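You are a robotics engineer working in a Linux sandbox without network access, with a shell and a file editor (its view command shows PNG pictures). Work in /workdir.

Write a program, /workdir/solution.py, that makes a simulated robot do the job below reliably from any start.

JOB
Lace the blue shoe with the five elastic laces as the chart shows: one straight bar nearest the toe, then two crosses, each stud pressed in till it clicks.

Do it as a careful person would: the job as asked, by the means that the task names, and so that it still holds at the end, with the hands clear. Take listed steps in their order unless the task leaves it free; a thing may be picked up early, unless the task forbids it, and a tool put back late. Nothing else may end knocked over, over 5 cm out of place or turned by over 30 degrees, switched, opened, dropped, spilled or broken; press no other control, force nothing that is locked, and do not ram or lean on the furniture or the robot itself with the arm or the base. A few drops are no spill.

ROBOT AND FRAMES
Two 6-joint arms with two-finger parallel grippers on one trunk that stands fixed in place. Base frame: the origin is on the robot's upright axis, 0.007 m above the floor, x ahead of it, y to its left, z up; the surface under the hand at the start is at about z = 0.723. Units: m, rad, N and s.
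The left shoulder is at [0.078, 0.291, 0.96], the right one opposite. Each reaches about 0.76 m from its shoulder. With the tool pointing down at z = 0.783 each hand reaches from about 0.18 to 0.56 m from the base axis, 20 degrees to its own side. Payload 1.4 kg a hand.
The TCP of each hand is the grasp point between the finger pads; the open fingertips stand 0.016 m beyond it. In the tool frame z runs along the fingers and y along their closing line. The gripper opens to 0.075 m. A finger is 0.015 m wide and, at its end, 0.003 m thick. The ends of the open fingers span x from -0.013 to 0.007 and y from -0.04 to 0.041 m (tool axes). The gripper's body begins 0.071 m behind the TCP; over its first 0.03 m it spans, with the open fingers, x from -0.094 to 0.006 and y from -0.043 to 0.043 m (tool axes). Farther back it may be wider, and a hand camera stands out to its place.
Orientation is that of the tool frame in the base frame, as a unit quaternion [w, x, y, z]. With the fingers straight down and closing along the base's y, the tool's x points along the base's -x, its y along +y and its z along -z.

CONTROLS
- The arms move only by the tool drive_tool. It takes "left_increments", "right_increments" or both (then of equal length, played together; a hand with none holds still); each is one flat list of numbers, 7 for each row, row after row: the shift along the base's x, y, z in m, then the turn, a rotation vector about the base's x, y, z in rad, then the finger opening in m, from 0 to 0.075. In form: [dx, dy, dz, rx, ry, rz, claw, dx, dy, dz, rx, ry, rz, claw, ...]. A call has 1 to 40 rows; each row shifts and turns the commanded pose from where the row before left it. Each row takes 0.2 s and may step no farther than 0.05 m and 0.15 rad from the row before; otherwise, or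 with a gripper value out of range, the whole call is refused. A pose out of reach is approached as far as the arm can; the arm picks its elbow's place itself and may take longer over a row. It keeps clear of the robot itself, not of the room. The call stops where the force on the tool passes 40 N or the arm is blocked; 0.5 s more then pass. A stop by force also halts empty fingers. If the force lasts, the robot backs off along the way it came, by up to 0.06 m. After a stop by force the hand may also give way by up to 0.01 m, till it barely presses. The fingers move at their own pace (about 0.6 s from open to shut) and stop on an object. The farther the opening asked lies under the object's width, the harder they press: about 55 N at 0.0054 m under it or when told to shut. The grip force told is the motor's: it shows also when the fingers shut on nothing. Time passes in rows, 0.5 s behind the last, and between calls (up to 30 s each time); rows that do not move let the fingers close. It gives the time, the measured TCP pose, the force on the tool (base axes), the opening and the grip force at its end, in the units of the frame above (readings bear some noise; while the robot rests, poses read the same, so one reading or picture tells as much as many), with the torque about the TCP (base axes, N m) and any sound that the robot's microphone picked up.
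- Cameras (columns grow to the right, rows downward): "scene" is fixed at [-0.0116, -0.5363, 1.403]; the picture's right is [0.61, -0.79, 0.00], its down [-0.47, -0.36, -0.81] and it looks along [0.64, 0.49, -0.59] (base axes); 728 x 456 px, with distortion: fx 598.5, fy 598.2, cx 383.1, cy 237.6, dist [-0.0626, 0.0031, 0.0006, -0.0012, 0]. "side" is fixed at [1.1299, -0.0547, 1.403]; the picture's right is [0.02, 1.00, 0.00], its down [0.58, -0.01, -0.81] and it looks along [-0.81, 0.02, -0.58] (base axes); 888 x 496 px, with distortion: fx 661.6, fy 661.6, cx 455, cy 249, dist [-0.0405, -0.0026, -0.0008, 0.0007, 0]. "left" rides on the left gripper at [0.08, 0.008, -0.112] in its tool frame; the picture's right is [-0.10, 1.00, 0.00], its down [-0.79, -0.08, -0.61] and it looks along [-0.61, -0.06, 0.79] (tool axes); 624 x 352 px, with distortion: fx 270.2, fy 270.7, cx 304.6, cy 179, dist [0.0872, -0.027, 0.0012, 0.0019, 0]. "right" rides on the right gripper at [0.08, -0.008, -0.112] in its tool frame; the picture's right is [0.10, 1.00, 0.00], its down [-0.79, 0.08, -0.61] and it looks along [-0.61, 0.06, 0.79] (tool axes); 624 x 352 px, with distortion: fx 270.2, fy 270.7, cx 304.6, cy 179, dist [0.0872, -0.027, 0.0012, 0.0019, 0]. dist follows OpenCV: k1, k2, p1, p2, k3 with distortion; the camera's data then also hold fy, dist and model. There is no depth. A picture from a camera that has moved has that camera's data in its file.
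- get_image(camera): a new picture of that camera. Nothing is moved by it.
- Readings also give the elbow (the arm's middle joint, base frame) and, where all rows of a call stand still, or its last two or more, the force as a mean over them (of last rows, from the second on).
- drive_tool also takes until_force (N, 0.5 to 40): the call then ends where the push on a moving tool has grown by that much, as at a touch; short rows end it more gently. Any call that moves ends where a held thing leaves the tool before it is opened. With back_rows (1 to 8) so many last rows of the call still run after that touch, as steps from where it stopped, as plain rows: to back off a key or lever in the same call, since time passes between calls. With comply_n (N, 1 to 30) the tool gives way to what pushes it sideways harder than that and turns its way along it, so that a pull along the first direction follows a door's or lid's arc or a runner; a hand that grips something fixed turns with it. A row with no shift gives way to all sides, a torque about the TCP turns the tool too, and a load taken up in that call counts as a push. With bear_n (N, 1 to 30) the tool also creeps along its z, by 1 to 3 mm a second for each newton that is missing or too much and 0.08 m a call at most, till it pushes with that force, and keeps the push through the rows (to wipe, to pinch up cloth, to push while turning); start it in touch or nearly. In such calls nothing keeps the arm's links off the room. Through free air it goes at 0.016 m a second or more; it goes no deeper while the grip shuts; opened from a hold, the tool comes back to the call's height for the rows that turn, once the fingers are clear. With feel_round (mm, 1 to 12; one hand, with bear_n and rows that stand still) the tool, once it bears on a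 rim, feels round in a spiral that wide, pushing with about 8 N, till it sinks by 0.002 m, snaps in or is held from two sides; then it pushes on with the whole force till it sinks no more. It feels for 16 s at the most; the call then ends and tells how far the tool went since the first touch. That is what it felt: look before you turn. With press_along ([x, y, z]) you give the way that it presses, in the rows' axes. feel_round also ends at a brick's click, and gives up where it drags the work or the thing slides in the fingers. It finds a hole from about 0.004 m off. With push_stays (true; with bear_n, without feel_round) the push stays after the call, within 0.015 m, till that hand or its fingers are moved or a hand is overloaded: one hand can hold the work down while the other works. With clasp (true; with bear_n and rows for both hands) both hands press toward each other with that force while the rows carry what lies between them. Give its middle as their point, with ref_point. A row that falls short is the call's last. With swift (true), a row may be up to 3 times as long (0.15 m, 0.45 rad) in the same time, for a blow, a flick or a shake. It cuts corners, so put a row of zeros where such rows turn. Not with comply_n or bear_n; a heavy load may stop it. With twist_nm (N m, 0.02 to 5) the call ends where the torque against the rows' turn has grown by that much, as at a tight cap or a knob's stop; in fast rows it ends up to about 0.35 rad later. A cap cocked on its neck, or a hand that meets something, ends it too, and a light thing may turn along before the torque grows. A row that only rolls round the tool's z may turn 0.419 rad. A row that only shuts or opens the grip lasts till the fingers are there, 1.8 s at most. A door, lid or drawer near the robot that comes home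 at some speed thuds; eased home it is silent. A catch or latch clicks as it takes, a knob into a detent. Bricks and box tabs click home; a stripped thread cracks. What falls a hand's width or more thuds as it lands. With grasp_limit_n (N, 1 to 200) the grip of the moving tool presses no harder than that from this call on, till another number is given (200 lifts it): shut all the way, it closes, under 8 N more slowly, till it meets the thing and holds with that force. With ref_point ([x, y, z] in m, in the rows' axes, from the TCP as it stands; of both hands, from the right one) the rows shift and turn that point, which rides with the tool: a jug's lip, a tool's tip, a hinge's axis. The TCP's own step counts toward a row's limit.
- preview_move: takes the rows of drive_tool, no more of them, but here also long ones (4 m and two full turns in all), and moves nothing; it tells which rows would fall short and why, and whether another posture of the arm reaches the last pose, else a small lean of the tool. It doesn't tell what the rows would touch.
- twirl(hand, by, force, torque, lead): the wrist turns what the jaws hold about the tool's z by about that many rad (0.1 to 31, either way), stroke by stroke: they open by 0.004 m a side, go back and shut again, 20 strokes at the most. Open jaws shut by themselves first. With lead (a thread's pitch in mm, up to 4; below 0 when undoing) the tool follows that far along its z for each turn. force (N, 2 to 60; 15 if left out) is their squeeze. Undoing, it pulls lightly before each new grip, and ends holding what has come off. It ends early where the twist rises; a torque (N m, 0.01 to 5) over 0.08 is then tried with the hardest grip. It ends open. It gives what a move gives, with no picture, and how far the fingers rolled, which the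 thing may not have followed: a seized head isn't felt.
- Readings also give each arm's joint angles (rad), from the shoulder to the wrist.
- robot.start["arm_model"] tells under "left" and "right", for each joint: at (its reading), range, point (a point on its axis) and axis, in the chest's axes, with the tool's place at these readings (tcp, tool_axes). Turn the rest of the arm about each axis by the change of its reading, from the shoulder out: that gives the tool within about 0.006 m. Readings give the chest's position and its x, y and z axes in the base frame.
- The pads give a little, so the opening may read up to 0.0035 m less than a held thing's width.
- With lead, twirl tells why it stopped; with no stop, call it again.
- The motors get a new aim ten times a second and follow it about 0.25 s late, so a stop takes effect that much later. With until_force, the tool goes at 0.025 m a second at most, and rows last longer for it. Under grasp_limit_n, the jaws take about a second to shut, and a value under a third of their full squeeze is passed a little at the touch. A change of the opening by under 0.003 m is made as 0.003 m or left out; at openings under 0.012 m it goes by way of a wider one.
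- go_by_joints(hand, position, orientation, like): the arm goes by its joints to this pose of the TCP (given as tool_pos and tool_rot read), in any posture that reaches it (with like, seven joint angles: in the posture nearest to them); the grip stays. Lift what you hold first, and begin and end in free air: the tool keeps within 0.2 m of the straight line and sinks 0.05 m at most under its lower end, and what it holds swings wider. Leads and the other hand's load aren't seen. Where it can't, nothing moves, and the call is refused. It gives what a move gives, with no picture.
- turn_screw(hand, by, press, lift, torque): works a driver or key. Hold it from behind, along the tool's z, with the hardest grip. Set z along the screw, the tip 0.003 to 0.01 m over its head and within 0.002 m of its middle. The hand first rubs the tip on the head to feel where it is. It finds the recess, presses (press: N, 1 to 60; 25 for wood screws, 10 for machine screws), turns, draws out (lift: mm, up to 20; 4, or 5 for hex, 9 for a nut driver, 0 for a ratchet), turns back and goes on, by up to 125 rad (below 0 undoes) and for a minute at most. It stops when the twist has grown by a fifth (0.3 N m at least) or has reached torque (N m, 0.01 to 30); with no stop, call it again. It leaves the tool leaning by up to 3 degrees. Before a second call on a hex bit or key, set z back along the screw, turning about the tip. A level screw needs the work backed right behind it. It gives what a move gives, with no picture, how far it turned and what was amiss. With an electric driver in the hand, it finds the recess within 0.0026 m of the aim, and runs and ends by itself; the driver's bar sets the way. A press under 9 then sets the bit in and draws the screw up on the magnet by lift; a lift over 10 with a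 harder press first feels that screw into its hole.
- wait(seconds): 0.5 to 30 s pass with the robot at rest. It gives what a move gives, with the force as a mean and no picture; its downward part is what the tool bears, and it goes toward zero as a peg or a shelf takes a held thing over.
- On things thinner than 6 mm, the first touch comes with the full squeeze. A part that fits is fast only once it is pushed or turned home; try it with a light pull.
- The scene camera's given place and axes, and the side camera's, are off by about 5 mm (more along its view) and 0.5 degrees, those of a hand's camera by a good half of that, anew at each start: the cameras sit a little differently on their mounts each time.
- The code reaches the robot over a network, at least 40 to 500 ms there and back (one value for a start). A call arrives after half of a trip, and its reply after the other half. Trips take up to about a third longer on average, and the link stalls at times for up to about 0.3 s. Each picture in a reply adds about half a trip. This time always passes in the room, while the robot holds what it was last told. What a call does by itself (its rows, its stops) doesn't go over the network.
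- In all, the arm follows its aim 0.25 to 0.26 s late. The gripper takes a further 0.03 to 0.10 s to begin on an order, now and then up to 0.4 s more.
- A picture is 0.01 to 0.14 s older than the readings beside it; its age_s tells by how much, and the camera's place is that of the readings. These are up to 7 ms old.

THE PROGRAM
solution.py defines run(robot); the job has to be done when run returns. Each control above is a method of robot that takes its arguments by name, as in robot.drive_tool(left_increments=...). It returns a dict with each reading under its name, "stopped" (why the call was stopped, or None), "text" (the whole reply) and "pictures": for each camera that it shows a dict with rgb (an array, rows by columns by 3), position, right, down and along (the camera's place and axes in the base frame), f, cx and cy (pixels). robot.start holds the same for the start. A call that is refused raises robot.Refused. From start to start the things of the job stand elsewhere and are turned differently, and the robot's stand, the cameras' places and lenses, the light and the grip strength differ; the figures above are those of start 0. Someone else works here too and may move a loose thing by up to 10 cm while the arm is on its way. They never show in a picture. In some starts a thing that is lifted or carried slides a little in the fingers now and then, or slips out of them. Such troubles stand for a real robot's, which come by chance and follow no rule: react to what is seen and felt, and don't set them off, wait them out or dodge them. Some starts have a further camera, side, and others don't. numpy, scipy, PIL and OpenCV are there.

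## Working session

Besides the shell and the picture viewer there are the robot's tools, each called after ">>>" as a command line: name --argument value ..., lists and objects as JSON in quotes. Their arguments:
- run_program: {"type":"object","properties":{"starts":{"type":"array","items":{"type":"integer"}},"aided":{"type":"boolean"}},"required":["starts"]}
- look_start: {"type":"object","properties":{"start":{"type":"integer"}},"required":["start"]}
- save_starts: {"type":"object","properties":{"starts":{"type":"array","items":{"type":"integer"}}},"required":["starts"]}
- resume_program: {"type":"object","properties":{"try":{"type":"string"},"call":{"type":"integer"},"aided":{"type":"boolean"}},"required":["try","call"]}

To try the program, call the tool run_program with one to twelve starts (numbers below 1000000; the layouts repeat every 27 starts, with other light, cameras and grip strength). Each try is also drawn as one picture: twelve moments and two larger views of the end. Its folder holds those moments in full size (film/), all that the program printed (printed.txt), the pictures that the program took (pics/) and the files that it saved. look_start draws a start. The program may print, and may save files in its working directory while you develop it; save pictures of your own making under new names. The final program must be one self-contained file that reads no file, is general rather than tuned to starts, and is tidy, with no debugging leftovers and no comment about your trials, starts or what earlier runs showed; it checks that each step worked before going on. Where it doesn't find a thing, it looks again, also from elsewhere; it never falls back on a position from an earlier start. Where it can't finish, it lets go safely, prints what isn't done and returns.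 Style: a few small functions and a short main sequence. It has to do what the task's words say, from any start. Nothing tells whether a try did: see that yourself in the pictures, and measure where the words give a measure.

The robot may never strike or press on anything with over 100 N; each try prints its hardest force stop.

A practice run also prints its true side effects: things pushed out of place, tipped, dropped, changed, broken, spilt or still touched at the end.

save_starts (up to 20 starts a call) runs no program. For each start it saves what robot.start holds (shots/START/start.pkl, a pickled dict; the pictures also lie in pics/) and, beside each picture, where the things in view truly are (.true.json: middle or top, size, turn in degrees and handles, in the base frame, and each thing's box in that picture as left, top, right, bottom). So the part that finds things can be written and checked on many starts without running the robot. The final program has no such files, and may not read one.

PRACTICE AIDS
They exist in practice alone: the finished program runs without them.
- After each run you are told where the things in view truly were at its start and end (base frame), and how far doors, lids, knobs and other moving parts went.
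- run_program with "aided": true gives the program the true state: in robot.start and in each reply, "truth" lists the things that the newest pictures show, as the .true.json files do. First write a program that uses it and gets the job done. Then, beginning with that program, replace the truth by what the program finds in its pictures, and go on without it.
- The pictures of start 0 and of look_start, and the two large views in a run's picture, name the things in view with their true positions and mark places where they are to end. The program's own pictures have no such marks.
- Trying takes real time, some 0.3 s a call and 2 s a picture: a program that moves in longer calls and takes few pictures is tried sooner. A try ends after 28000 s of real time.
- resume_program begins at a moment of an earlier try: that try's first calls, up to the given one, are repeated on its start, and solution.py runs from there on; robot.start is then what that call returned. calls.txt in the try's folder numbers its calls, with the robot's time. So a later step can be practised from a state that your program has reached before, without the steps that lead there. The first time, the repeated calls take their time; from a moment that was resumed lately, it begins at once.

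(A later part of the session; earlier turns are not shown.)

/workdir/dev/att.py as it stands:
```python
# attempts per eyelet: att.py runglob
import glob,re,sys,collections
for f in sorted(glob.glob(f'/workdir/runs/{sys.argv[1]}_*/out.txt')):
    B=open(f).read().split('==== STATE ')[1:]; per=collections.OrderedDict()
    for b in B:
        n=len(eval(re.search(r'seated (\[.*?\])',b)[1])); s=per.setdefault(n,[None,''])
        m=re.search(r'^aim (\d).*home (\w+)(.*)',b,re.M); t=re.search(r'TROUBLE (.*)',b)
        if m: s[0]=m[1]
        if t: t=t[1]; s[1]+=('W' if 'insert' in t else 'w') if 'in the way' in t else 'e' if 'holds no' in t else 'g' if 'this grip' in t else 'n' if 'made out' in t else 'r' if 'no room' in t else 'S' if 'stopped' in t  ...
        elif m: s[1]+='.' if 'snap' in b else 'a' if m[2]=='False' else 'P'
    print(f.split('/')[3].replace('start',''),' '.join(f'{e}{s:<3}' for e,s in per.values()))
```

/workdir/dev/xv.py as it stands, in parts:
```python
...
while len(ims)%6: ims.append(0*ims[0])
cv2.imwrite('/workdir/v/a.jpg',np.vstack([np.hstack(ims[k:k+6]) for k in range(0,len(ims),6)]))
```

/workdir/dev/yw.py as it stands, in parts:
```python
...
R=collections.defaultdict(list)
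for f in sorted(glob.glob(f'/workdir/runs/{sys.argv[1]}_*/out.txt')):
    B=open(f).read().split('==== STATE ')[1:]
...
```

>>> run_program --starts '[20001,20002,20003,20004,20005,20006,20007,20008,20009,20010,20011,20012]'

```text
start 20001: the program ran to its end; ended at 1653 s after 688 calls; force stops 0; side effects: none; picture: runs/058_start20001/film.png
truly, at the start (base frame, m): orange elastic lace middle [0.588, 0.206, 0.737]; lace stud middle [0.558, 0.214, 0.737], turned -104.0 degrees; lace stud middle [0.618, 0.198, 0.737], turned 76.0 degrees; orange elastic lace middle [0.577, 0.165, 0.737]; lace stud middle [0.547, 0.173, 0.737], turned -104.0 degrees; lace stud middle [0.608, 0.158, 0.737], turned 76.0 degrees; orange elastic lace middle [0.567, 0.124, 0.737]; lace stud middle [0.537, 0.132, 0.737], turned -104.0 degrees; lace stud middle [0.597, 0.117, 0.737], turned 76.0 degrees; orange elastic lace middle [0.557, 0.084, 0.737]; lace stud middle [0.527, 0.091, 0.737], turned -104.0 degrees; lace stud middle [0.587, 0.076, 0.737], turned 76.0 degrees; orange elastic lace middle [0.546, 0.043, 0.737]; lace stud middle [0.516, 0.051, 0.737], turned -104.0 degrees; lace stud middle [0.577, 0.035, 0.737], turned 76.0 degrees; blue shoe tongue middle [0.537, -0.342, 0.821], turned to -6.5 degrees (shut -43.0, open 0.0)
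truly, at the end (base frame, m): orange elastic lace middle [0.517, -0.349, 0.829]; lace stud middle [0.509, -0.366, 0.823], turned -127.0 degrees; lace stud middle [0.523, -0.32, 0.831], turned 160.0 degrees; orange elastic lace middle [0.498, -0.344, 0.814]; lace stud middle [0.494, -0.367, 0.815], turned -8.0 degrees; lace stud middle [0.492, -0.322, 0.815], turned -178.0 degrees; orange elastic lace middle [0.519, -0.341, 0.835]; lace stud middle [0.524, -0.366, 0.832], turned -4.0 degrees; lace stud middle [0.508, -0.321, 0.823], turned -154.0 degrees; orange elastic lace middle [0.548, -0.341, 0.84]; lace stud middle [0.54, -0.366, 0.84], turned -22.0 degrees; lace stud middle [0.556, -0.318, 0.841], turned 149.0 degrees; orange elastic lace middle [0.548, -0.343, 0.846]; lace stud middle [0.558, -0.367, 0.842], turned 23.0 degrees; lace stud middle [0.539, -0.32, 0.839], turned -173.0 degrees; blue shoe tongue middle [0.54, -0.343, 0.821], turned to -6.4 degrees (shut -43.0, open 0.0)
truly, parts that move: blue shoe tongue turns from -43 (shut) to 0 (open) degrees: -6.5 at the start, -6.6 to -6.4 on the way, -6.4 at the end
All ten studs have clicked home.

start 20002: the program ran to its end; ended at 1306 s after 560 calls; force stops 0; side effects: none; picture: runs/058_start20002/film.png
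truly, at the start (base frame, m): orange elastic lace middle [0.602, 0.112, 0.737]; lace stud middle [0.571, 0.111, 0.737], turned -89.0 degrees; lace stud middle [0.633, 0.113, 0.737], turned 91.0 degrees; orange elastic lace middle [0.603, 0.07, 0.737]; lace stud middle [0.572, 0.069, 0.737], turned -89.0 degrees; lace stud middle [0.634, 0.071, 0.737], turned 91.0 degrees; orange elastic lace middle [0.604, 0.028, 0.737]; lace stud middle [0.573, 0.027, 0.737], turned -89.0 degrees; lace stud middle [0.635, 0.029, 0.737], turned 91.0 degrees; orange elastic lace middle [0.605, -0.014, 0.737]; lace stud middle [0.574, -0.015, 0.737], turned -89.0 degrees; lace stud middle [0.636, -0.013, 0.737], turned 91.0 degrees; orange elastic lace middle [0.606, -0.056, 0.737]; lace stud middle [0.575, -0.057, 0.737], turned -89.0 degrees; lace stud middle [0.637, -0.055, 0.737], turned 91.0 degrees; blue shoe tongue middle [0.49, -0.332, 0.821], turned to -6.5 degrees (shut -43.0, open 0.0)
truly, at the end (base frame, m): orange elastic lace middle [0.448, -0.329, 0.814]; lace stud middle [0.443, -0.351, 0.816], turned -5.0 degrees; lace stud middle [0.447, -0.306, 0.815], turned 177.0 degrees; orange elastic lace middle [0.469, -0.329, 0.825]; lace stud middle [0.458, -0.352, 0.824], turned -28.0 degrees; lace stud middle [0.478, -0.308, 0.832], turned 151.0 degrees; orange elastic lace middle [0.471, -0.33, 0.828]; lace stud middle [0.474, -0.354, 0.832], turned 25.0 degrees; lace stud middle [0.462, -0.307, 0.823], turned -161.0 degrees; orange elastic lace middle [0.501, -0.332, 0.842]; lace stud middle [0.49, -0.355, 0.84], turned -23.0 degrees; lace stud middle [0.511, -0.309, 0.841], turned 156.0 degrees; orange elastic lace middle [0.501, -0.333, 0.844]; lace stud middle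 [0.507, -0.358, 0.842], turned 20.0 degrees; lace stud middle [0.494, -0.309, 0.84], turned -178.0 degrees; blue shoe tongue middle [0.492, -0.332, 0.821], turned to -6.3 degrees (shut -43.0, open 0.0)
truly, parts that move: blue shoe tongue turns from -43 (shut) to 0 (open) degrees: -6.5 at the start, -6.6 to -6.2 on the way, -6.3 at the end
All ten studs have clicked home.

start 20003: the program ran to its end; ended at 1574 s after 665 calls; force stops 0; side effects: none; picture: runs/058_start20003/film.png
truly, at the start (base frame, m): orange elastic lace middle [0.59, 0.114, 0.739]; lace stud middle [0.559, 0.113, 0.739], turned -87.0 degrees; lace stud middle [0.621, 0.116, 0.739], turned 93.0 degrees; orange elastic lace middle [0.592, 0.072, 0.739]; lace stud middle [0.561, 0.071, 0.739], turned -87.0 degrees; lace stud middle [0.623, 0.074, 0.739], turned 93.0 degrees; orange elastic lace middle [0.594, 0.03, 0.739]; lace stud middle [0.563, 0.029, 0.739], turned -87.0 degrees; lace stud middle [0.625, 0.032, 0.739], turned 93.0 degrees; orange elastic lace middle [0.596, -0.012, 0.739]; lace stud middle [0.565, -0.013, 0.739], turned -87.0 degrees; lace stud middle [0.627, -0.01, 0.739], turned 93.0 degrees; orange elastic lace middle [0.598, -0.054, 0.739]; lace stud middle [0.567, -0.055, 0.739], turned -87.0 degrees; lace stud middle [0.629, -0.052, 0.739], turned 93.0 degrees; lace holder middle [0.594, 0.03, 0.729], turned -87.0 degrees
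truly, at the end (base frame, m): orange elastic lace middle [0.482, -0.345, 0.814]; lace stud middle [0.481, -0.367, 0.817], turned -3.0 degrees; lace stud middle [0.483, -0.322, 0.817], turned 178.0 degrees; orange elastic lace middle [0.506, -0.344, 0.826]; lace stud middle [0.497, -0.368, 0.825], turned -27.0 degrees; lace stud middle [0.514, -0.323, 0.834], turned 152.0 degrees; orange elastic lace middle [0.508, -0.345, 0.828]; lace stud middle [0.512, -0.369, 0.834], turned 19.0 degrees; lace stud middle [0.498, -0.322, 0.825], turned -159.0 degrees; orange elastic lace middle [0.537, -0.345, 0.843]; lace stud middle [0.528, -0.369, 0.842], turned -22.0 degrees; lace stud middle [0.547, -0.322, 0.843], turned 161.0 degrees; orange elastic lace middle [0.538, -0.346, 0.847]; lace stud middle [0.545, -0.372, 0.844], turned 6.0 degrees; lace stud middle [0.53, -0.323, 0.842], turned 178.0 degrees; blue shoe tongue middle [0.53, -0.346, 0.823], turned to -6.6 degrees (shut -43.0, open 0.0)
truly, parts that move: blue shoe tongue turns from -43 (shut) to 0 (open) degrees: -6.5 at the start, -6.6 to -6.5 on the way, -6.6 at the end
Trying again: the right hand holds no stud.
All ten studs have clicked home.

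start 20004: the program ran to its end; ended at 2009 s after 741 calls; force stops 0; side effects: none; picture: runs/058_start20004/film.png
truly, at the start (base frame, m): orange elastic lace middle [0.546, 0.135, 0.743]; lace stud middle [0.516, 0.132, 0.743], turned -85.0 degrees; lace stud middle [0.577, 0.138, 0.743], turned 95.0 degrees; orange elastic lace middle [0.55, 0.094, 0.743]; lace stud middle [0.52, 0.091, 0.743], turned -85.0 degrees; lace stud middle [0.581, 0.096, 0.743], turned 95.0 degrees; orange elastic lace middle [0.554, 0.052, 0.743]; lace stud middle [0.524, 0.049, 0.743], turned -85.0 degrees; lace stud middle [0.585, 0.055, 0.743], turned 95.0 degrees; orange elastic lace middle [0.558, 0.01, 0.743]; lace stud middle [0.528, 0.007, 0.743], turned -85.0 degrees; lace stud middle [0.589, 0.013, 0.743], turned 95.0 degrees; orange elastic lace middle [0.562, -0.032, 0.743]; lace stud middle [0.532, -0.035, 0.743], turned -85.0 degrees; lace stud middle [0.593, -0.029, 0.743], turned 95.0 degrees; blue shoe tongue middle [0.539, -0.272, 0.827], turned to -6.5 degrees (shut -43.0, open 0.0)
truly, at the end (base frame, m): orange elastic lace middle [0.5, -0.275, 0.82]; lace stud middle [0.497, -0.297, 0.821], turned -12.0 degrees; lace stud middle [0.494, -0.252, 0.821], turned -179.0 degrees; orange elastic lace middle [0.522, -0.273, 0.832]; lace stud middle [0.512, -0.296, 0.829], turned -18.0 degrees; lace stud middle [0.525, -0.25, 0.837], turned 156.0 degrees; orange elastic lace middle [0.521, -0.272, 0.834]; lace stud middle [0.527, -0.296, 0.838], turned 9.0 degrees; lace stud middle [0.51, -0.251, 0.829], turned -154.0 degrees; orange elastic lace middle [0.552, -0.271, 0.848]; lace stud middle [0.543, -0.295, 0.846], turned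 -19.0 degrees; lace stud middle [0.558, -0.247, 0.847], turned 166.0 degrees; orange elastic lace middle [0.549, -0.272, 0.848]; lace stud middle [0.561, -0.296, 0.848], turned 31.0 degrees; lace stud middle [0.541, -0.249, 0.846], turned -174.0 degrees; blue shoe tongue middle [0.543, -0.272, 0.827], turned to -6.1 degrees (shut -43.0, open 0.0)
truly, parts that move: blue shoe tongue turns from -43 (shut) to 0 (open) degrees: -6.5 at the start, -6.6 to -5.9 on the way, -6.1 at the end
All ten studs have clicked home.

start 20005: the program ran to its end; ended at 1978 s after 718 calls; force stops 0; side effects: none; picture: runs/058_start20005/film.png
truly, at the start (base frame, m): orange elastic lace middle [0.56, 0.129, 0.738]; lace stud middle [0.529, 0.126, 0.738], turned -85.0 degrees; lace stud middle [0.591, 0.131, 0.738], turned 95.0 degrees; orange elastic lace middle [0.564, 0.087, 0.738]; lace stud middle [0.533, 0.084, 0.738], turned -85.0 degrees; lace stud middle [0.595, 0.089, 0.738], turned 95.0 degrees; orange elastic lace middle [0.567, 0.045, 0.738]; lace stud middle [0.536, 0.042, 0.738], turned -85.0 degrees; lace stud middle [0.598, 0.047, 0.738], turned 95.0 degrees; orange elastic lace middle [0.571, 0.003, 0.738]; lace stud middle [0.54, 0.0, 0.738], turned -85.0 degrees; lace stud middle [0.602, 0.006, 0.738], turned 95.0 degrees; orange elastic lace middle [0.574, -0.039, 0.738]; lace stud middle [0.543, -0.041, 0.738], turned -85.0 degrees; lace stud middle [0.605, -0.036, 0.738], turned 95.0 degrees; blue shoe tongue middle [0.536, -0.329, 0.822], turned to -6.5 degrees (shut -43.0, open 0.0)
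truly, at the end (base frame, m): orange elastic lace middle [0.491, -0.33, 0.813]; lace stud middle [0.49, -0.351, 0.817], turned 0.0 degrees; lace stud middle [0.492, -0.306, 0.816], turned 179.0 degrees; orange elastic lace middle [0.518, -0.329, 0.827]; lace stud middle [0.506, -0.351, 0.824], turned -21.0 degrees; lace stud middle [0.522, -0.306, 0.832], turned 152.0 degrees; orange elastic lace middle [0.517, -0.328, 0.83]; lace stud middle [0.521, -0.352, 0.832], turned 36.0 degrees; lace stud middle [0.507, -0.306, 0.824], turned -161.0 degrees; orange elastic lace middle [0.549, -0.329, 0.845]; lace stud middle [0.537, -0.352, 0.841], turned -23.0 degrees; lace stud middle [0.555, -0.305, 0.841], turned 163.0 degrees; orange elastic lace middle [0.548, -0.329, 0.848]; lace stud middle [0.554, -0.354, 0.843], turned 7.0 degrees; lace stud middle [0.538, -0.306, 0.84], turned -175.0 degrees; blue shoe tongue middle [0.538, -0.329, 0.822], turned to -6.4 degrees (shut -43.0, open 0.0)
truly, parts that move: blue shoe tongue turns from -43 (shut) to 0 (open) degrees: -6.5 at the start, -6.6 to -6.2 on the way, -6.4 at the end
Trying again: the right hand holds no stud.
Taking a new grip: something is in the way of the right hand.
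All ten studs have clicked home.

start 20006: the program ran to its end; ended at 1876 s after 796 calls; force stops 0; side effects: none; picture: runs/058_start20006/film.png
truly, at the start (base frame, m): orange elastic lace middle [0.639, 0.11, 0.743]; lace stud middle [0.611, 0.121, 0.743], turned -112.0 degrees; lace stud middle [0.668, 0.098, 0.743], turned 68.0 degrees; orange elastic lace middle [0.624, 0.071, 0.743]; lace stud middle [0.595, 0.082, 0.743], turned -112.0 degrees; lace stud middle [0.653, 0.059, 0.743], turned 68.0 degrees; orange elastic lace middle [0.608, 0.032, 0.743]; lace stud middle [0.579, 0.043, 0.743], turned -112.0 degrees; lace stud middle [0.637, 0.02, 0.743], turned 68.0 degrees; orange elastic lace middle [0.593, -0.007, 0.743]; lace stud middle [0.564, 0.004, 0.743], turned -112.0 degrees; lace stud middle [0.622, -0.019, 0.743], turned 68.0 degrees; orange elastic lace middle [0.577, -0.046, 0.743]; lace stud middle [0.548, -0.035, 0.743], turned -112.0 degrees; lace stud middle [0.606, -0.058, 0.743], turned 68.0 degrees; blue shoe tongue middle [0.444, -0.406, 0.827], turned to -6.5 degrees (shut -43.0, open 0.0)
truly, at the end (base frame, m): orange elastic lace middle [0.433, -0.402, 0.833]; lace stud middle [0.415, -0.421, 0.829], turned -50.0 degrees; lace stud middle [0.443, -0.382, 0.838], turned 135.0 degrees; orange elastic lace middle [0.409, -0.396, 0.819]; lace stud middle [0.4, -0.416, 0.822], turned -18.0 degrees; lace stud middle [0.414, -0.373, 0.821], turned 160.0 degrees; orange elastic lace middle [0.433, -0.401, 0.836]; lace stud middle [0.429, -0.425, 0.838], turned -11.0 degrees; lace stud middle [0.428, -0.377, 0.829], turned -175.0 degrees; orange elastic lace middle [0.463, -0.412, 0.85]; lace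 stud middle [0.445, -0.43, 0.846], turned -57.0 degrees; lace stud middle [0.475, -0.39, 0.847], turned 146.0 degrees; orange elastic lace middle [0.46, -0.412, 0.851]; lace stud middle [0.461, -0.438, 0.848], turned 17.0 degrees; lace stud middle [0.458, -0.386, 0.846], turned 167.0 degrees; blue shoe tongue middle [0.452, -0.409, 0.827], turned to -6.8 degrees (shut -43.0, open 0.0)
truly, parts that move: blue shoe tongue turns from -43 (shut) to 0 (open) degrees: -6.5 at the start, -6.8 to -6.5 on the way, -6.8 at the end
Taking a new grip: the peg keeps missing its eyelet.
Taking a new grip: the peg keeps missing its eyelet.
Taking a new grip: the peg keeps missing its eyelet.
Taking a new grip: the peg keeps missing its eyelet.
All ten studs have clicked home.

start 20007: the program ran to its end; ended at 1766 s after 666 calls; force stops 0; side effects: none; picture: runs/058_start20007/film.png
truly, at the start (base frame, m): orange elastic lace middle [0.536, 0.136, 0.745]; lace stud middle [0.506, 0.136, 0.745], turned -90.0 degrees; lace stud middle [0.567, 0.136, 0.745], turned 90.0 degrees; orange elastic lace middle [0.537, 0.094, 0.745]; lace stud middle [0.506, 0.094, 0.745], turned -90.0 degrees; lace stud middle [0.568, 0.094, 0.745], turned 90.0 degrees; orange elastic lace middle [0.537, 0.052, 0.745]; lace stud middle [0.506, 0.052, 0.745], turned -90.0 degrees; lace stud middle [0.568, 0.052, 0.745], turned 90.0 degrees; orange elastic lace middle [0.537, 0.01, 0.745]; lace stud middle [0.506, 0.01, 0.745], turned -90.0 degrees; lace stud middle [0.568, 0.01, 0.745], turned 90.0 degrees; orange elastic lace middle [0.537, -0.032, 0.745]; lace stud middle [0.506, -0.032, 0.745], turned -90.0 degrees; lace stud middle [0.568, -0.032, 0.745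], turned 90.0 degrees; blue shoe tongue middle [0.508, -0.295, 0.829], turned to -6.5 degrees (shut -43.0, open 0.0)
truly, at the end (base frame, m): orange elastic lace middle [0.47, -0.297, 0.822]; lace stud middle [0.465, -0.318, 0.823], turned -15.0 degrees; lace stud middle [0.465, -0.273, 0.823], turned -179.0 degrees; orange elastic lace middle [0.492, -0.296, 0.836]; lace stud middle [0.481, -0.318, 0.831], turned -19.0 degrees; lace stud middle [0.495, -0.273, 0.84], turned 155.0 degrees; orange elastic lace middle [0.489, -0.295, 0.834]; lace stud middle [0.496, -0.319, 0.84], turned 32.0 degrees; lace stud middle [0.48, -0.273, 0.831], turned -159.0 degrees; orange elastic lace middle [0.523, -0.295, 0.852]; lace stud middle [0.512, -0.318, 0.848], turned -31.0 degrees; lace stud middle [0.528, -0.271, 0.849], turned 161.0 degrees; orange elastic lace middle [0.52, -0.295, 0.853]; lace stud middle [0.529, -0.32, 0.85], turned 27.0 degrees; lace stud middle [0.511, -0.272, 0.848], turned -178.0 degrees; blue shoe tongue middle [0.512, -0.295, 0.829], turned to -6.5 degrees (shut -43.0, open 0.0)
truly, parts that move: blue shoe tongue turns from -43 (shut) to 0 (open) degrees: -6.5 at the start, -6.6 to -6.4 on the way, -6.5 at the end
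All ten studs have clicked home.

start 20008: the program ran to its end; ended at 1601 s after 615 calls; force stops 0; side effects: none; picture: runs/058_start20008/film.png
truly, at the start (base frame, m): orange elastic lace middle [0.642, 0.134, 0.754]; lace stud middle [0.613, 0.146, 0.754], turned -112.0 degrees; lace stud middle [0.671, 0.122, 0.754], turned 68.0 degrees; orange elastic lace middle [0.626, 0.095, 0.754]; lace stud middle [0.597, 0.107, 0.754], turned -112.0 degrees; lace stud middle [0.655, 0.084, 0.754], turned 68.0 degrees; orange elastic lace middle [0.61, 0.056, 0.754]; lace stud middle [0.582, 0.068, 0.754], turned -112.0 degrees; lace stud middle [0.639, 0.045, 0.754], turned 68.0 degrees; orange elastic lace middle [0.594, 0.017, 0.754]; lace stud middle [0.566, 0.029, 0.754], turned -112.0 degrees; lace stud middle [0.623, 0.006, 0.754], turned 68.0 degrees; orange elastic lace middle [0.579, -0.021, 0.754]; lace stud middle [0.55, -0.01, 0.754], turned -112.0 degrees; lace stud middle [0.607, -0.033, 0.754], turned 68.0 degrees; blue shoe tongue middle [0.504, -0.329, 0.838], turned to -6.5 degrees (shut -43.0, open 0.0)
truly, at the end (base frame, m): orange elastic lace middle [0.487, -0.328, 0.846]; lace stud middle [0.488, -0.352, 0.848], turned 2.0 degrees; lace stud middle [0.477, -0.305, 0.84], turned -163.0 degrees; orange elastic lace middle [0.466, -0.326, 0.831]; lace stud middle [0.458, -0.349, 0.832], turned -17.0 degrees; lace stud middle [0.462, -0.304, 0.832], turned 175.0 degrees; orange elastic lace middle [0.483, -0.327, 0.841]; lace stud middle [0.473, -0.35, 0.84], turned -14.0 degrees; lace stud middle [0.493, -0.306, 0.848], turned 145.0 degrees; orange elastic lace middle [0.518, -0.331, 0.86]; lace stud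 middle [0.504, -0.354, 0.856], turned -34.0 degrees; lace stud middle [0.526, -0.308, 0.857], turned 154.0 degrees; orange elastic lace middle [0.517, -0.333, 0.861]; lace stud middle [0.521, -0.357, 0.859], turned -7.0 degrees; lace stud middle [0.509, -0.308, 0.856], turned 180.0 degrees; blue shoe tongue middle [0.507, -0.331, 0.838], turned to -6.5 degrees (shut -43.0, open 0.0)
truly, parts that move: blue shoe tongue turns from -43 (shut) to 0 (open) degrees: -6.5 at the start, -6.6 to -6.5 on the way, -6.5 at the end
All ten studs have clicked home.

start 20009: the program ran to its end; ended at 1405 s after 575 calls; force stops 0; side effects: none; picture: runs/058_start20009/film.png
truly, at the start (base frame, m): orange elastic lace middle [0.612, 0.054, 0.742]; lace stud middle [0.586, 0.069, 0.742], turned -121.0 degrees; lace stud middle [0.639, 0.038, 0.742], turned 59.0 degrees; orange elastic lace middle [0.591, 0.017, 0.742]; lace stud middle [0.564, 0.033, 0.742], turned -121.0 degrees; lace stud middle [0.618, 0.002, 0.742], turned 59.0 degrees; orange elastic lace middle [0.569, -0.019, 0.742]; lace stud middle [0.543, -0.003, 0.742], turned -121.0 degrees; lace stud middle [0.596, -0.034, 0.742], turned 59.0 degrees; orange elastic lace middle [0.548, -0.055, 0.742]; lace stud middle [0.521, -0.039, 0.742], turned -121.0 degrees; lace stud middle [0.574, -0.071, 0.742], turned 59.0 degrees; orange elastic lace middle [0.526, -0.091, 0.742]; lace stud middle [0.5, -0.075, 0.742], turned -121.0 degrees; lace stud middle [0.553, -0.107, 0.742], turned 59.0 degrees; blue shoe tongue middle [0.43, -0.387, 0.826], turned to -6.5 degrees (shut -43.0, open 0.0)
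truly, at the end (base frame, m): orange elastic lace middle [0.442, -0.389, 0.848]; lace stud middle [0.426, -0.409, 0.844], turned -36.0 degrees; lace stud middle [0.454, -0.368, 0.846], turned 147.0 degrees; orange elastic lace middle [0.411, -0.381, 0.83]; lace stud middle [0.395, -0.401, 0.828], turned -39.0 degrees; lace stud middle [0.422, -0.361, 0.836], turned 140.0 degrees; orange elastic lace middle [0.389, -0.377, 0.818]; lace stud middle [0.381, -0.397, 0.82], turned -17.0 degrees; lace stud middle [0.392, -0.353, 0.82], turned 166.0 degrees; orange elastic lace middle [0.413, -0.382, 0.833]; lace stud middle [0.41, -0.405, 0.836], turned -7.0 degrees; lace stud middle [0.407, -0.357, 0.828], turned -170.0 degrees; orange elastic lace middle [0.432, -0.39, 0.85]; lace stud middle [0.442, -0.415, 0.846], turned 8.0 degrees; lace stud middle [0.437, -0.365, 0.844], turned 170.0 degrees; blue shoe tongue middle [0.432, -0.387, 0.826], turned to -6.3 degrees (shut -43.0, open 0.0)
truly, parts that move: blue shoe tongue turns from -43 (shut) to 0 (open) degrees: -6.5 at the start, -6.6 to -6.3 on the way, -6.3 at the end
All ten studs have clicked home.

start 20010: the program ran to its end; ended at 1802 s after 706 calls; force stops 0; side effects: none; picture: runs/058_start20010/film.png
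truly, at the start (base frame, m): orange elastic lace middle [0.633, 0.019, 0.743]; lace stud middle [0.603, 0.025, 0.743], turned -100.0 degrees; lace stud middle [0.664, 0.014, 0.743], turned 80.0 degrees; orange elastic lace middle [0.626, -0.022, 0.743]; lace stud middle [0.595, -0.017, 0.743], turned -100.0 degrees; lace stud middle [0.656, -0.028, 0.743], turned 80.0 degrees; orange elastic lace middle [0.618, -0.063, 0.743]; lace stud middle [0.588, -0.058, 0.743], turned -100.0 degrees; lace stud middle [0.649, -0.069, 0.743], turned 80.0 degrees; orange elastic lace middle [0.611, -0.105, 0.743]; lace stud middle [0.58, -0.099, 0.743], turned -100.0 degrees; lace stud middle [0.641, -0.11, 0.743], turned 80.0 degrees; orange elastic lace middle [0.603, -0.146, 0.743]; lace stud middle [0.573, -0.141, 0.743], turned -100.0 degrees; lace stud middle [0.634, -0.152, 0.743], turned 80.0 degrees; blue shoe tongue middle [0.456, -0.383, 0.827], turned to -6.5 degrees (shut -43.0, open 0.0)
truly, at the end (base frame, m): orange elastic lace middle [0.419, -0.374, 0.821]; lace stud middle [0.408, -0.394, 0.821], turned -41.0 degrees; lace stud middle [0.418, -0.35, 0.821], turned 168.0 degrees; orange elastic lace middle [0.44, -0.379, 0.834]; lace stud middle [0.422, -0.398, 0.829], turned -43.0 degrees; lace stud middle [0.448, -0.357, 0.837], turned 141.0 degrees; orange elastic lace middle [0.439, -0.378, 0.836]; lace stud middle [0.437, -0.402, 0.838], turned 25.0 degrees; lace stud middle [0.433, -0.354, 0.829], turned -169.0 degrees; orange elastic lace middle [0.469, -0.386, 0.85]; lace stud middle [0.453, -0.405, 0.846], turned -45.0 degrees; lace stud middle [0.481, -0.364, 0.847], turned 146.0 degrees; orange elastic lace middle [0.467, -0.386, 0.851];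 lace stud middle [0.469, -0.412, 0.848], turned 16.0 degrees; lace stud middle [0.464, -0.361, 0.846], turned 171.0 degrees; blue shoe tongue middle [0.459, -0.384, 0.827], turned to -6.5 degrees (shut -43.0, open 0.0)
truly, parts that move: blue shoe tongue turns from -43 (shut) to 0 (open) degrees: -6.5 at the start, -6.6 to -6.5 on the way, -6.5 at the end
Trying again: the stud is not where it was.
Trying again: the stud is not where it was.
All ten studs have clicked home.

start 20011: the program ran to its end; ended at 1642 s after 627 calls; force stops 0; side effects: none; picture: runs/058_start20011/film.png
truly, at the start (base frame, m): orange elastic lace middle [0.565, 0.062, 0.742]; lace stud middle [0.534, 0.061, 0.742], turned -89.0 degrees; lace stud middle [0.596, 0.062, 0.742], turned 91.0 degrees; orange elastic lace middle [0.566, 0.02, 0.742]; lace stud middle [0.535, 0.019, 0.742], turned -89.0 degrees; lace stud middle [0.597, 0.02, 0.742], turned 91.0 degrees; orange elastic lace middle [0.567, -0.022, 0.742]; lace stud middle [0.536, -0.023, 0.742], turned -89.0 degrees; lace stud middle [0.598, -0.022, 0.742], turned 91.0 degrees; orange elastic lace middle [0.568, -0.064, 0.742]; lace stud middle [0.537, -0.065, 0.742], turned -89.0 degrees; lace stud middle [0.599, -0.064, 0.742], turned 91.0 degrees; orange elastic lace middle [0.569, -0.106, 0.742]; lace stud middle [0.538, -0.107, 0.742], turned -89.0 degrees; lace stud middle [0.6, -0.106, 0.742], turned 91.0 degrees; blue shoe tongue middle [0.413, -0.471, 0.826], turned to -6.5 degrees (shut -43.0, open 0.0)
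truly, at the end (base frame, m): orange elastic lace middle [0.374, -0.456, 0.818]; lace stud middle [0.363, -0.475, 0.82], turned -32.0 degrees; lace stud middle [0.38, -0.433, 0.82], turned 164.0 degrees; orange elastic lace middle [0.397, -0.465, 0.832]; lace stud middle [0.378, -0.481, 0.828], turned -44.0 degrees; lace stud middle [0.409, -0.444, 0.836], turned 134.0 degrees; orange elastic lace middle [0.397, -0.463, 0.834]; lace stud middle [0.392, -0.487, 0.836], turned -17.0 degrees; lace stud middle [0.394, -0.439, 0.828], turned -177.0 degrees; orange elastic lace middle [0.424, -0.474, 0.847]; lace stud middle [0.406, -0.493, 0.845], turned -43.0 degrees; lace stud middle [0.44, -0.455, 0.846], turned 138.0 degrees; orange elastic lace middle [0.422, -0.474, 0.848]; lace stud middle [0.422, -0.501, 0.847], turned -10.0 degrees; lace stud middle [0.423, -0.45, 0.845], turned 161.0 degrees; blue shoe tongue middle [0.416, -0.472, 0.826], turned to -6.6 degrees (shut -43.0, open 0.0)
truly, parts that move: blue shoe tongue turns from -43 (shut) to 0 (open) degrees: -6.5 at the start, -6.7 to -6.5 on the way, -6.6 at the end
All ten studs have clicked home.

start 20012: the program ran to its end; ended at 1417 s after 584 calls; force stops 0; side effects: none; picture: runs/058_start20012/film.png
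truly, at the start (base frame, m): orange elastic lace middle [0.529, 0.217, 0.738]; lace stud middle [0.501, 0.204, 0.738], turned -65.0 degrees; lace stud middle [0.557, 0.231, 0.738], turned 115.0 degrees; orange elastic lace middle [0.547, 0.179, 0.738]; lace stud middle [0.519, 0.166, 0.738], turned -65.0 degrees; lace stud middle [0.575, 0.193, 0.738], turned 115.0 degrees; orange elastic lace middle [0.565, 0.142, 0.738]; lace stud middle [0.537, 0.128, 0.738], turned -65.0 degrees; lace stud middle [0.593, 0.155, 0.738], turned 115.0 degrees; orange elastic lace middle [0.583, 0.104, 0.738]; lace stud middle [0.555, 0.09, 0.738], turned -65.0 degrees; lace stud middle [0.611, 0.117, 0.738], turned 115.0 degrees; orange elastic lace middle [0.601, 0.066, 0.738]; lace stud middle [0.574, 0.052, 0.738], turned -65.0 degrees; lace stud middle [0.629, 0.079, 0.738], turned 115.0 degrees; blue shoe tongue middle [0.545, -0.333, 0.822], turned to -6.5 degrees (shut -43.0, open 0.0)
truly, at the end (base frame, m): orange elastic lace middle [0.5, -0.325, 0.813]; lace stud middle [0.496, -0.346, 0.816], turned -13.0 degrees; lace stud middle [0.506, -0.302, 0.816], turned 163.0 degrees; orange elastic lace middle [0.527, -0.331, 0.829]; lace stud middle [0.511, -0.35, 0.825], turned -37.0 degrees; lace stud middle [0.536, -0.308, 0.832], turned 146.0 degrees; orange elastic lace middle [0.526, -0.329, 0.828]; lace stud middle [0.526, -0.353, 0.833], turned 26.0 degrees; lace stud middle [0.521, -0.305, 0.824], turned -168.0 degrees; orange elastic lace middle [0.554, -0.333, 0.842]; lace stud middle [0.542, -0.356, 0.841], turned -23.0 degrees; lace stud middle [0.568, -0.313, 0.842], turned 152.0 degrees; orange elastic lace middle [0.554, -0.337, 0.843]; lace stud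 middle [0.558, -0.362, 0.842], turned 15.0 degrees; lace stud middle [0.551, -0.311, 0.841], turned 174.0 degrees; blue shoe tongue middle [0.547, -0.334, 0.822], turned to -6.1 degrees (shut -43.0, open 0.0)
truly, parts that move: blue shoe tongue turns from -43 (shut) to 0 (open) degrees: -6.5 at the start, -6.7 to -6.1 on the way, -6.1 at the end
All ten studs have clicked home.
```

```bash
cd /workdir; ls runs/058_start20001; python dev/att.py '058*'; grep -l "truly" runs/058_start20001/* 2>/dev/null
```

```text
calls.txt
film
film.png
log.pkl
out.txt
pics
printed.txt
solution.py
058_20001 5.   0a.  7.   1a.  6.   2a.  9.   3.   8.   4aa.
058_20002 5.   0.   7.   1.   6.   2a.  9.   3.   8.   4a. 
058_20003 5.   0.   7.   1a.  6.   2a.  9.   3a.  8.   4ea.
058_20004 5.   0a.  7.   1a.  6.   2a.  9.   3aP. 8.   4aa.
058_20005 5.   0.   7.   1a.  6eW. 2a.  9.   3aa. 8.   4a. 
058_20006 5.   0.   7.   1.   6.   2a.  9.   3????a. 8.   4aP.
058_20007 5.   0a.  7.   1a.  6.   2a.  9.   3a.  8.   4a. 
058_20008 5.   0.   7.   1.   6.   2a.  9.   3a.  8.   4a. 
058_20009 5.   0.   7.   1.   6.   2a.  9.   3.   8.   4a. 
058_20010 5.   0a.  7.   1P.  6??. 2a.  9.   3a.  8.   4a. 
058_20011 5.   0a.  7.   1P.  6.   2a.  9.   3.   8.   4a. 
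058_20012 5.   0.   7.   1.   6.   2a.  9.   3.   8.   4a. 
runs/058_start20001/solution.py
```

View /workdir/runs/058_start20001/film.png

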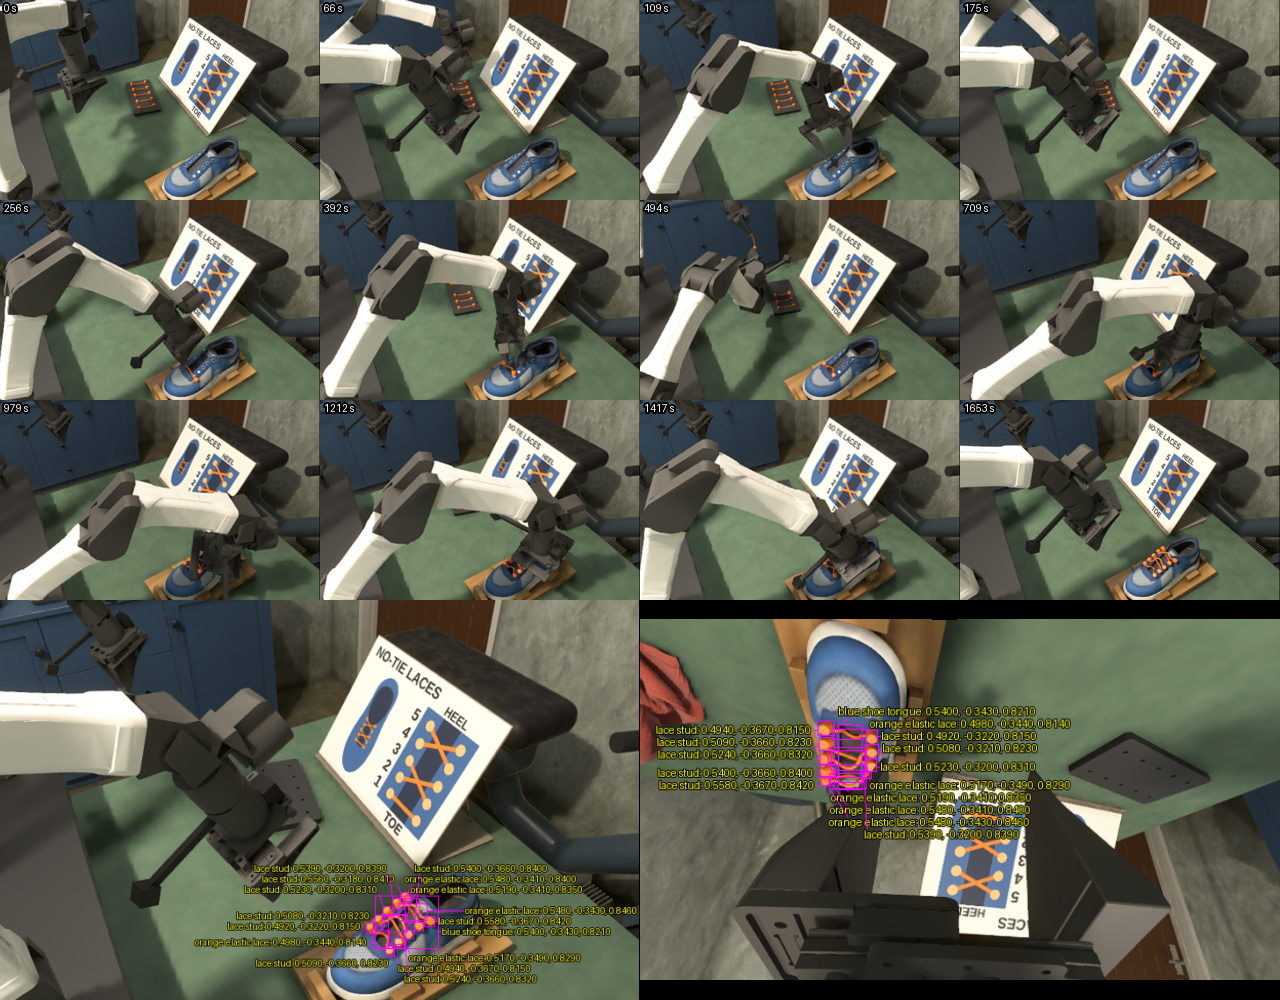

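```bash
cd /workdir && ls runs/058_start20001/pics | tail -3; cat > dev/endv.py <<'EOF'
import sys,glob,cv2,numpy as np
T=[]
for d in sorted(glob.glob(f'/workdir/runs/{sys.argv[1]}_*')):
    f=sorted(glob.glob(d+'/pics/*_right.png'),key=lambda f:int(f.split('/')[-1].split('_')[0]))[-1]; im=cv2.imread(f)
    b,g,r=np.moveaxis(im.astype(float),-1,0); m=((r>1.7*g)&(g>1.3*b)&(r>150)).astype(np.float32); m[:,:200]=0; m[:,430:]=0
    y,x=np.unravel_index(cv2.GaussianBlur(m,(0,0),30).argmax(),m.shape)
    t=cv2.resize(cv2.getRectSubPix(im,(150,170),(float(x),float(y))),None,fx=1.7,fy=1.7,interpolation=cv2.INTER_CUBIC)
    cv2.putText(t,d.split('start')[1],(2,14),0,0.5,(255,255,255),1); T.append(t)
while len(T)%4: T.append(0*T[0])
cv2.imwrite('/workdir/v/a.jpg',np.vstack([np.hstack(T[i:i+4]) for i in range(0,len(T),4)]))
EOF
python dev/endv.py 058
```

```text
720_right.png
730_right.json
730_right.png
```

View /workdir/v/a.jpg

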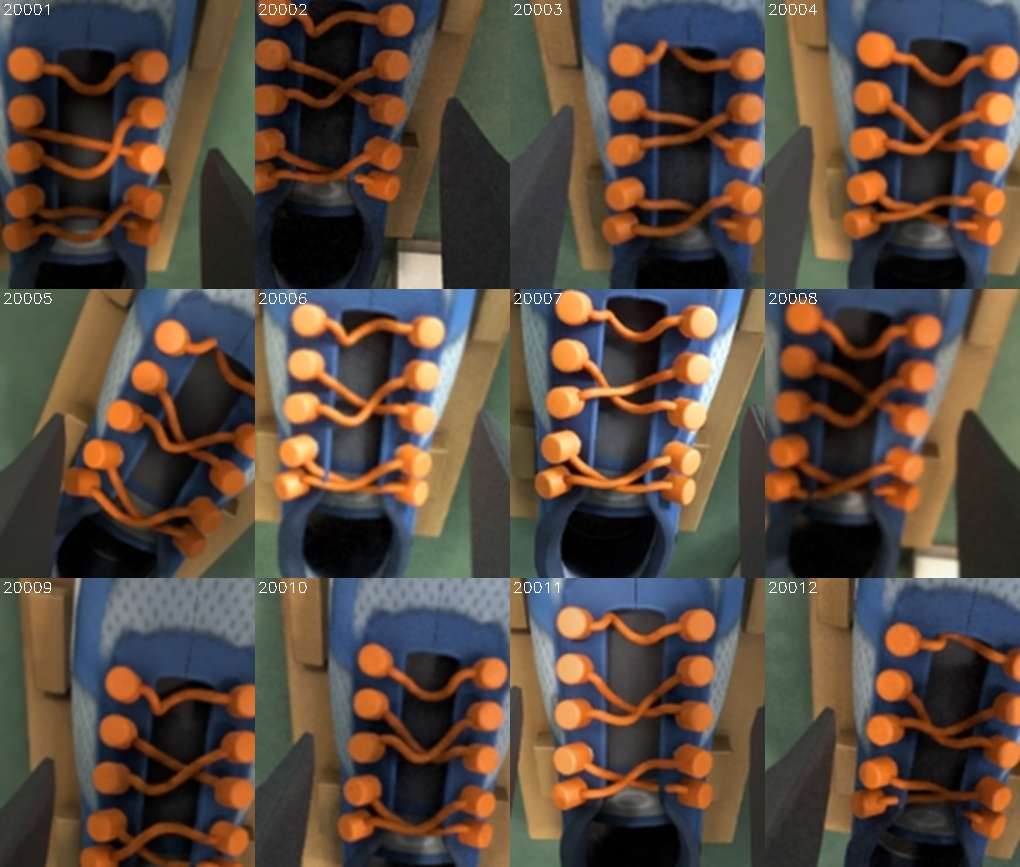

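```bash
cd /workdir && python dev/sq.py 058 20006 7; echo; python dev/sq.py 058 20010 4; echo; python dev/sq.py 058 20001 3; echo; python dev/sq.py 058 20005 4; cat dev/gv.py | head -20; awk '/STATE/{p=($0~/9\]$/)} p' runs/058_start20006/out.txt | grep "STATE\|^aim\|^held\|^entered\|^shoe" | cut -c1-150
```

```text
404 L(72 -33 36|-1.0 .0 -.1|-.0 .9 .4)1.0 c2.9 G(2.1 .0 13.0 th100 xy0.9 r0.48)
422 AIM 2.65 (44 -12 28) E(-2 4 -1) E(-1 4 -0) E(-1 4 -0) !the peg keeps missing its ey
451 L(67 -33 35|-1.0 .1 .1|0.2 .9 .3)1.01 c3.7 G(2.1 .0 13.0 th100 xy0.9 r0.83)
468 AIM 3.11 (44 -12 28) E(-2 4 1) E(-1 4 1) E(-2 4 1) !the peg keeps missing its ey
493 L(65 -33 34|-1.0 .2 .2|0.3 .9 .3)1.01 c3.9 G(2.1 .0 13.0 th100 xy0.9 r0.68)
510 AIM 3.48 (44 -12 28) E(-1 4 -0) E(-1 4 0) E(-1 4 0) !the peg keeps missing its ey
532 L(66 -33 34|-.9 .2 .2|0.3 .9 .2)0.96 c4.6 G(2.1 .0 13.0 th100 xy0.9 r0.96)
549 AIM 3.88 (44 -12 28) E(-0 4 0) E(-1 4 1) E(-1 4 1) !the peg keeps missing its ey
570 L(66 -33 35|-.9 .3 .2|0.3 .9 .2)0.96 c4.9 G(2.2 .0 12.9 th95 xy0.7 r0.69)
590 AIM 2.26 (36 -28 28) E(-2 2 3)
601 L(60 -23 48|-.5 .0 -.9|0.7 .6 -.3)0.81 c1.1 G(0.8 .0 15.5 th30 xy0.3 r0.20)
625 AIM 0.94 home(-2 -6 30) E(-0 -1 2) SNAP

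302 c1.2 G(1.0 .0 15.5 th40 xy0.3 r0.27)
322 c0.2 c0.3 G(1.5 1.9 14.7 th2 xy-1.0 r0.14) !the stud is not where it was
342 c0.2 c0.3 G(1.5 1.9 14.7 th2 xy-1.0 r0.14) !the stud is not where it was
362 c0.2 c0.3 G(1.5 1.9 14.7 th2 xy-1.0 r0.11)
386 AIM 0.15 home(0 0 0) E(-0 1 1) SNAP

241 L(24 -36 22|-.6 .6 -.5|0.3 .8 .5)1.03 c1.2 G(1.6 .0 15.1 th55 xy1.0 r0.05)
258 AIM 1.52 (18 -8 -0) E(-3 -2 2) E(-1 0 2)
273 L(18 -24 27|-.3 .2 -.9|-.9 .3 .3)0.99 c1.1 G(1.2 .0 16.6 th15 xy0.3 r0.19)
293 AIM 0.44 home(6 -0 -0) E(1 -1 1) SNAP

259 c1.1 G(0.9 .0 15.5 th35 xy0.3 r0.21)
278 c0.2 c0.3 G(1.5 1.9 14.7 th2 xy-1.0 r0.11) !holds no stud check_held<clo
302 c0.2 c0.3 G(1.4 1.9 14.7 th6 xy-1.0 r0.11)
328 AIM 0.37 home(0 0 0) !something is in the way of s
346 L(20 24 29|0.4 -.3 -.9|-.1 -1.0 .3)0.95 c0.2 G(1.0 .0 15.7 th5 xy-1.0 r0.05)
362 AIM 0.11 home(0 0 0)stuck E(0 0 0) SNAP
# gv.py run:start:state ... : last refind view and held view of each pickup
exec(open('/workdir/dev/off.py').read())
ims=[]
for a in sys.argv[1:]:
    r,s,c=map(int,a.split(':')); D=load(r,s); nx=min([k for k in D['state'] if k!='shoe' and k>c]+[1e9])
    E=[e for e in D['log'] if c<e['call']<=nx and 'close_on' in e['tag']]
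    for e in E[1:]:
        v=viewof(e); S=[v.pose@Pose(p,R).inverse()@Pose(sp,sR) for p,R,sp,sR in e['draw'][-1:]]; im=cv2.resize(drawstud(v,S,0.024),(240,240))
        cv2.putText(im,f"{s}:{c}",(3,14),0,0.45,(0,255,255),1); ims.append(im)
mont(ims,min(len(ims),6),'v/a.jpg')
==== STATE 404 seated [5, 0, 7, 1, 6, 2, 9]
held [ 2.49 -0.   13.71] [ 0.98 -0.   -0.17] 0.386 moved 0.2
==== STATE 422 seated [5, 0, 7, 1, 6, 2, 9]
held [ 2.66 -0.   13.81] [ 0.98 -0.   -0.17] 0.321 moved 0.2
aim 3 [] [0. 0. 0.] cost 2.653 home False turn [ 43.95 -11.78  28.43] 
entered [-2.08  4.01 -0.6 ]
entered [-0.54  4.1  -0.11]
entered [-0.71  3.93 -0.11]
shoe [3, 8] [10, 11, 12, 15, 16, 17, 19] [ 0.82 -0.14  0.01] 0.207 [0.23 0.4  0.67 0.32 1.39 0.86 0.52 0.78 1.  ]
==== STATE 451 seated [5, 0, 7, 1, 6, 2, 9]
held [ 1.8   0.   12.55] [ 0.99  0.   -0.17] 0.372 moved -0.4
==== STATE 468 seated [5, 0, 7, 1, 6, 2, 9]
held [ 1.97  0.   12.66] [ 0.99  0.   -0.17] 0.335 moved 0.2
aim 3 [] [0. 0. 0.] cost 3.115 home False turn [ 43.95 -11.78  28.43] 
entered [-1.71  4.24  0.62]
entered [-1.15  3.82  0.84]
entered [-2.13  3.9   1.12]
shoe [3, 8] [10, 11, 12, 15, 16, 17, 19] [ 2.32 -0.57  0.01] 0.466 [0.24 0.14 0.58 0.68 1.26 0.63 0.62 0.92 0.85]
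==== STATE 493 seated [5, 0, 7, 1, 6, 2, 9]
held [ 2.43  0.   12.7 ] [ 0.98 -0.   -0.18] 0.355 moved 0.2
==== STATE 510 seated [5, 0, 7, 1, 6, 2, 9]
held [ 2.6  0.  12.8] [ 0.98 -0.   -0.18] 0.421 moved 0.2
aim 3 [] [0. 0. 0.] cost 3.481 home False turn [ 43.95 -11.78  28.43] 
entered [-0.7   3.95 -0.43]
entered [-0.91  3.56  0.01]
entered [-0.88  3.7   0.24]
shoe [3, 8] [10, 11, 12, 15, 16, 17, 19] [ 1.01 -0.44  0.01] 0.204 [0.17 0.26 0.64 0.66 1.38 0.91 0.55 0.82 1.02]
==== STATE 532 seated [5, 0, 7, 1, 6, 2, 9]
held [ 2.11  0.   12.7 ] [ 0.99 -0.   -0.17] 0.389 moved 0.2
==== STATE 549 seated [5, 0, 7, 1, 6, 2, 9]
held [ 2.28  0.   12.81] [ 0.99 -0.   -0.17] 0.375 moved 0.2
aim 3 [] [0. 0. 0.] cost 3.881 home False turn [ 43.95 -11.78  28.43] 
entered [-0.46  4.24  0.16]
entered [-0.89  3.53  0.58]
entered [-0.65  4.08  0.71]
shoe [3, 8] [10, 11, 12, 15, 16, 17, 19] [ 2.05 -0.46  0.01] 0.422 [0.16 0.25 0.71 0.78 1.73 1.19 0.53 0.82 1.09]
==== STATE 570 seated [5, 0, 7, 1, 6, 2, 9]
held [ 2.87 -0.   14.07] [ 1.    0.   -0.09] 0.396 moved 0.2
==== STATE 590 seated [5, 0, 7, 1, 6, 2, 9]
held [ 5.42 -0.   15.65] [ 1.    0.   -0.09] 0.364 moved 3.0
aim 3 [] [0. 0. 0.] cost 2.268 home False turn [ 36.09 -27.7   28.43] 
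entered [-2.06  1.79  2.65]
shoe [3, 8] [10, 11, 12, 15, 16, 17, 19] [-0.21  0.15  0.02] 0.032 [0.4  0.41 0.75 0.74 1.44 1.15 0.78 1.1  1.05]
==== STATE 601 seated [5, 0, 7, 1, 6, 2, 9]
held [ 2.01 -0.   16.18] [0.5  0.   0.86] 0.382 moved 0.4
==== STATE 625 seated [5, 0, 7, 1, 6, 2, 9]
held [ 2.18 -0.   16.29] [0.5  0.   0.86] 0.349 moved 0.2
aim 3 [4] [ 0.1  -0.68 -0.26] cost 0.942 home True turn [-1.57 -5.86 29.97] 
entered [-0.44 -0.61  2.12]
shoe [8] [10, 11, 12, 13, 15, 16, 17, 19] [0.06 0.2  0.02] -0.193 [0.2  0.72 0.7  1.4  1.02 1.19 0.83 1.15 1.09]
```

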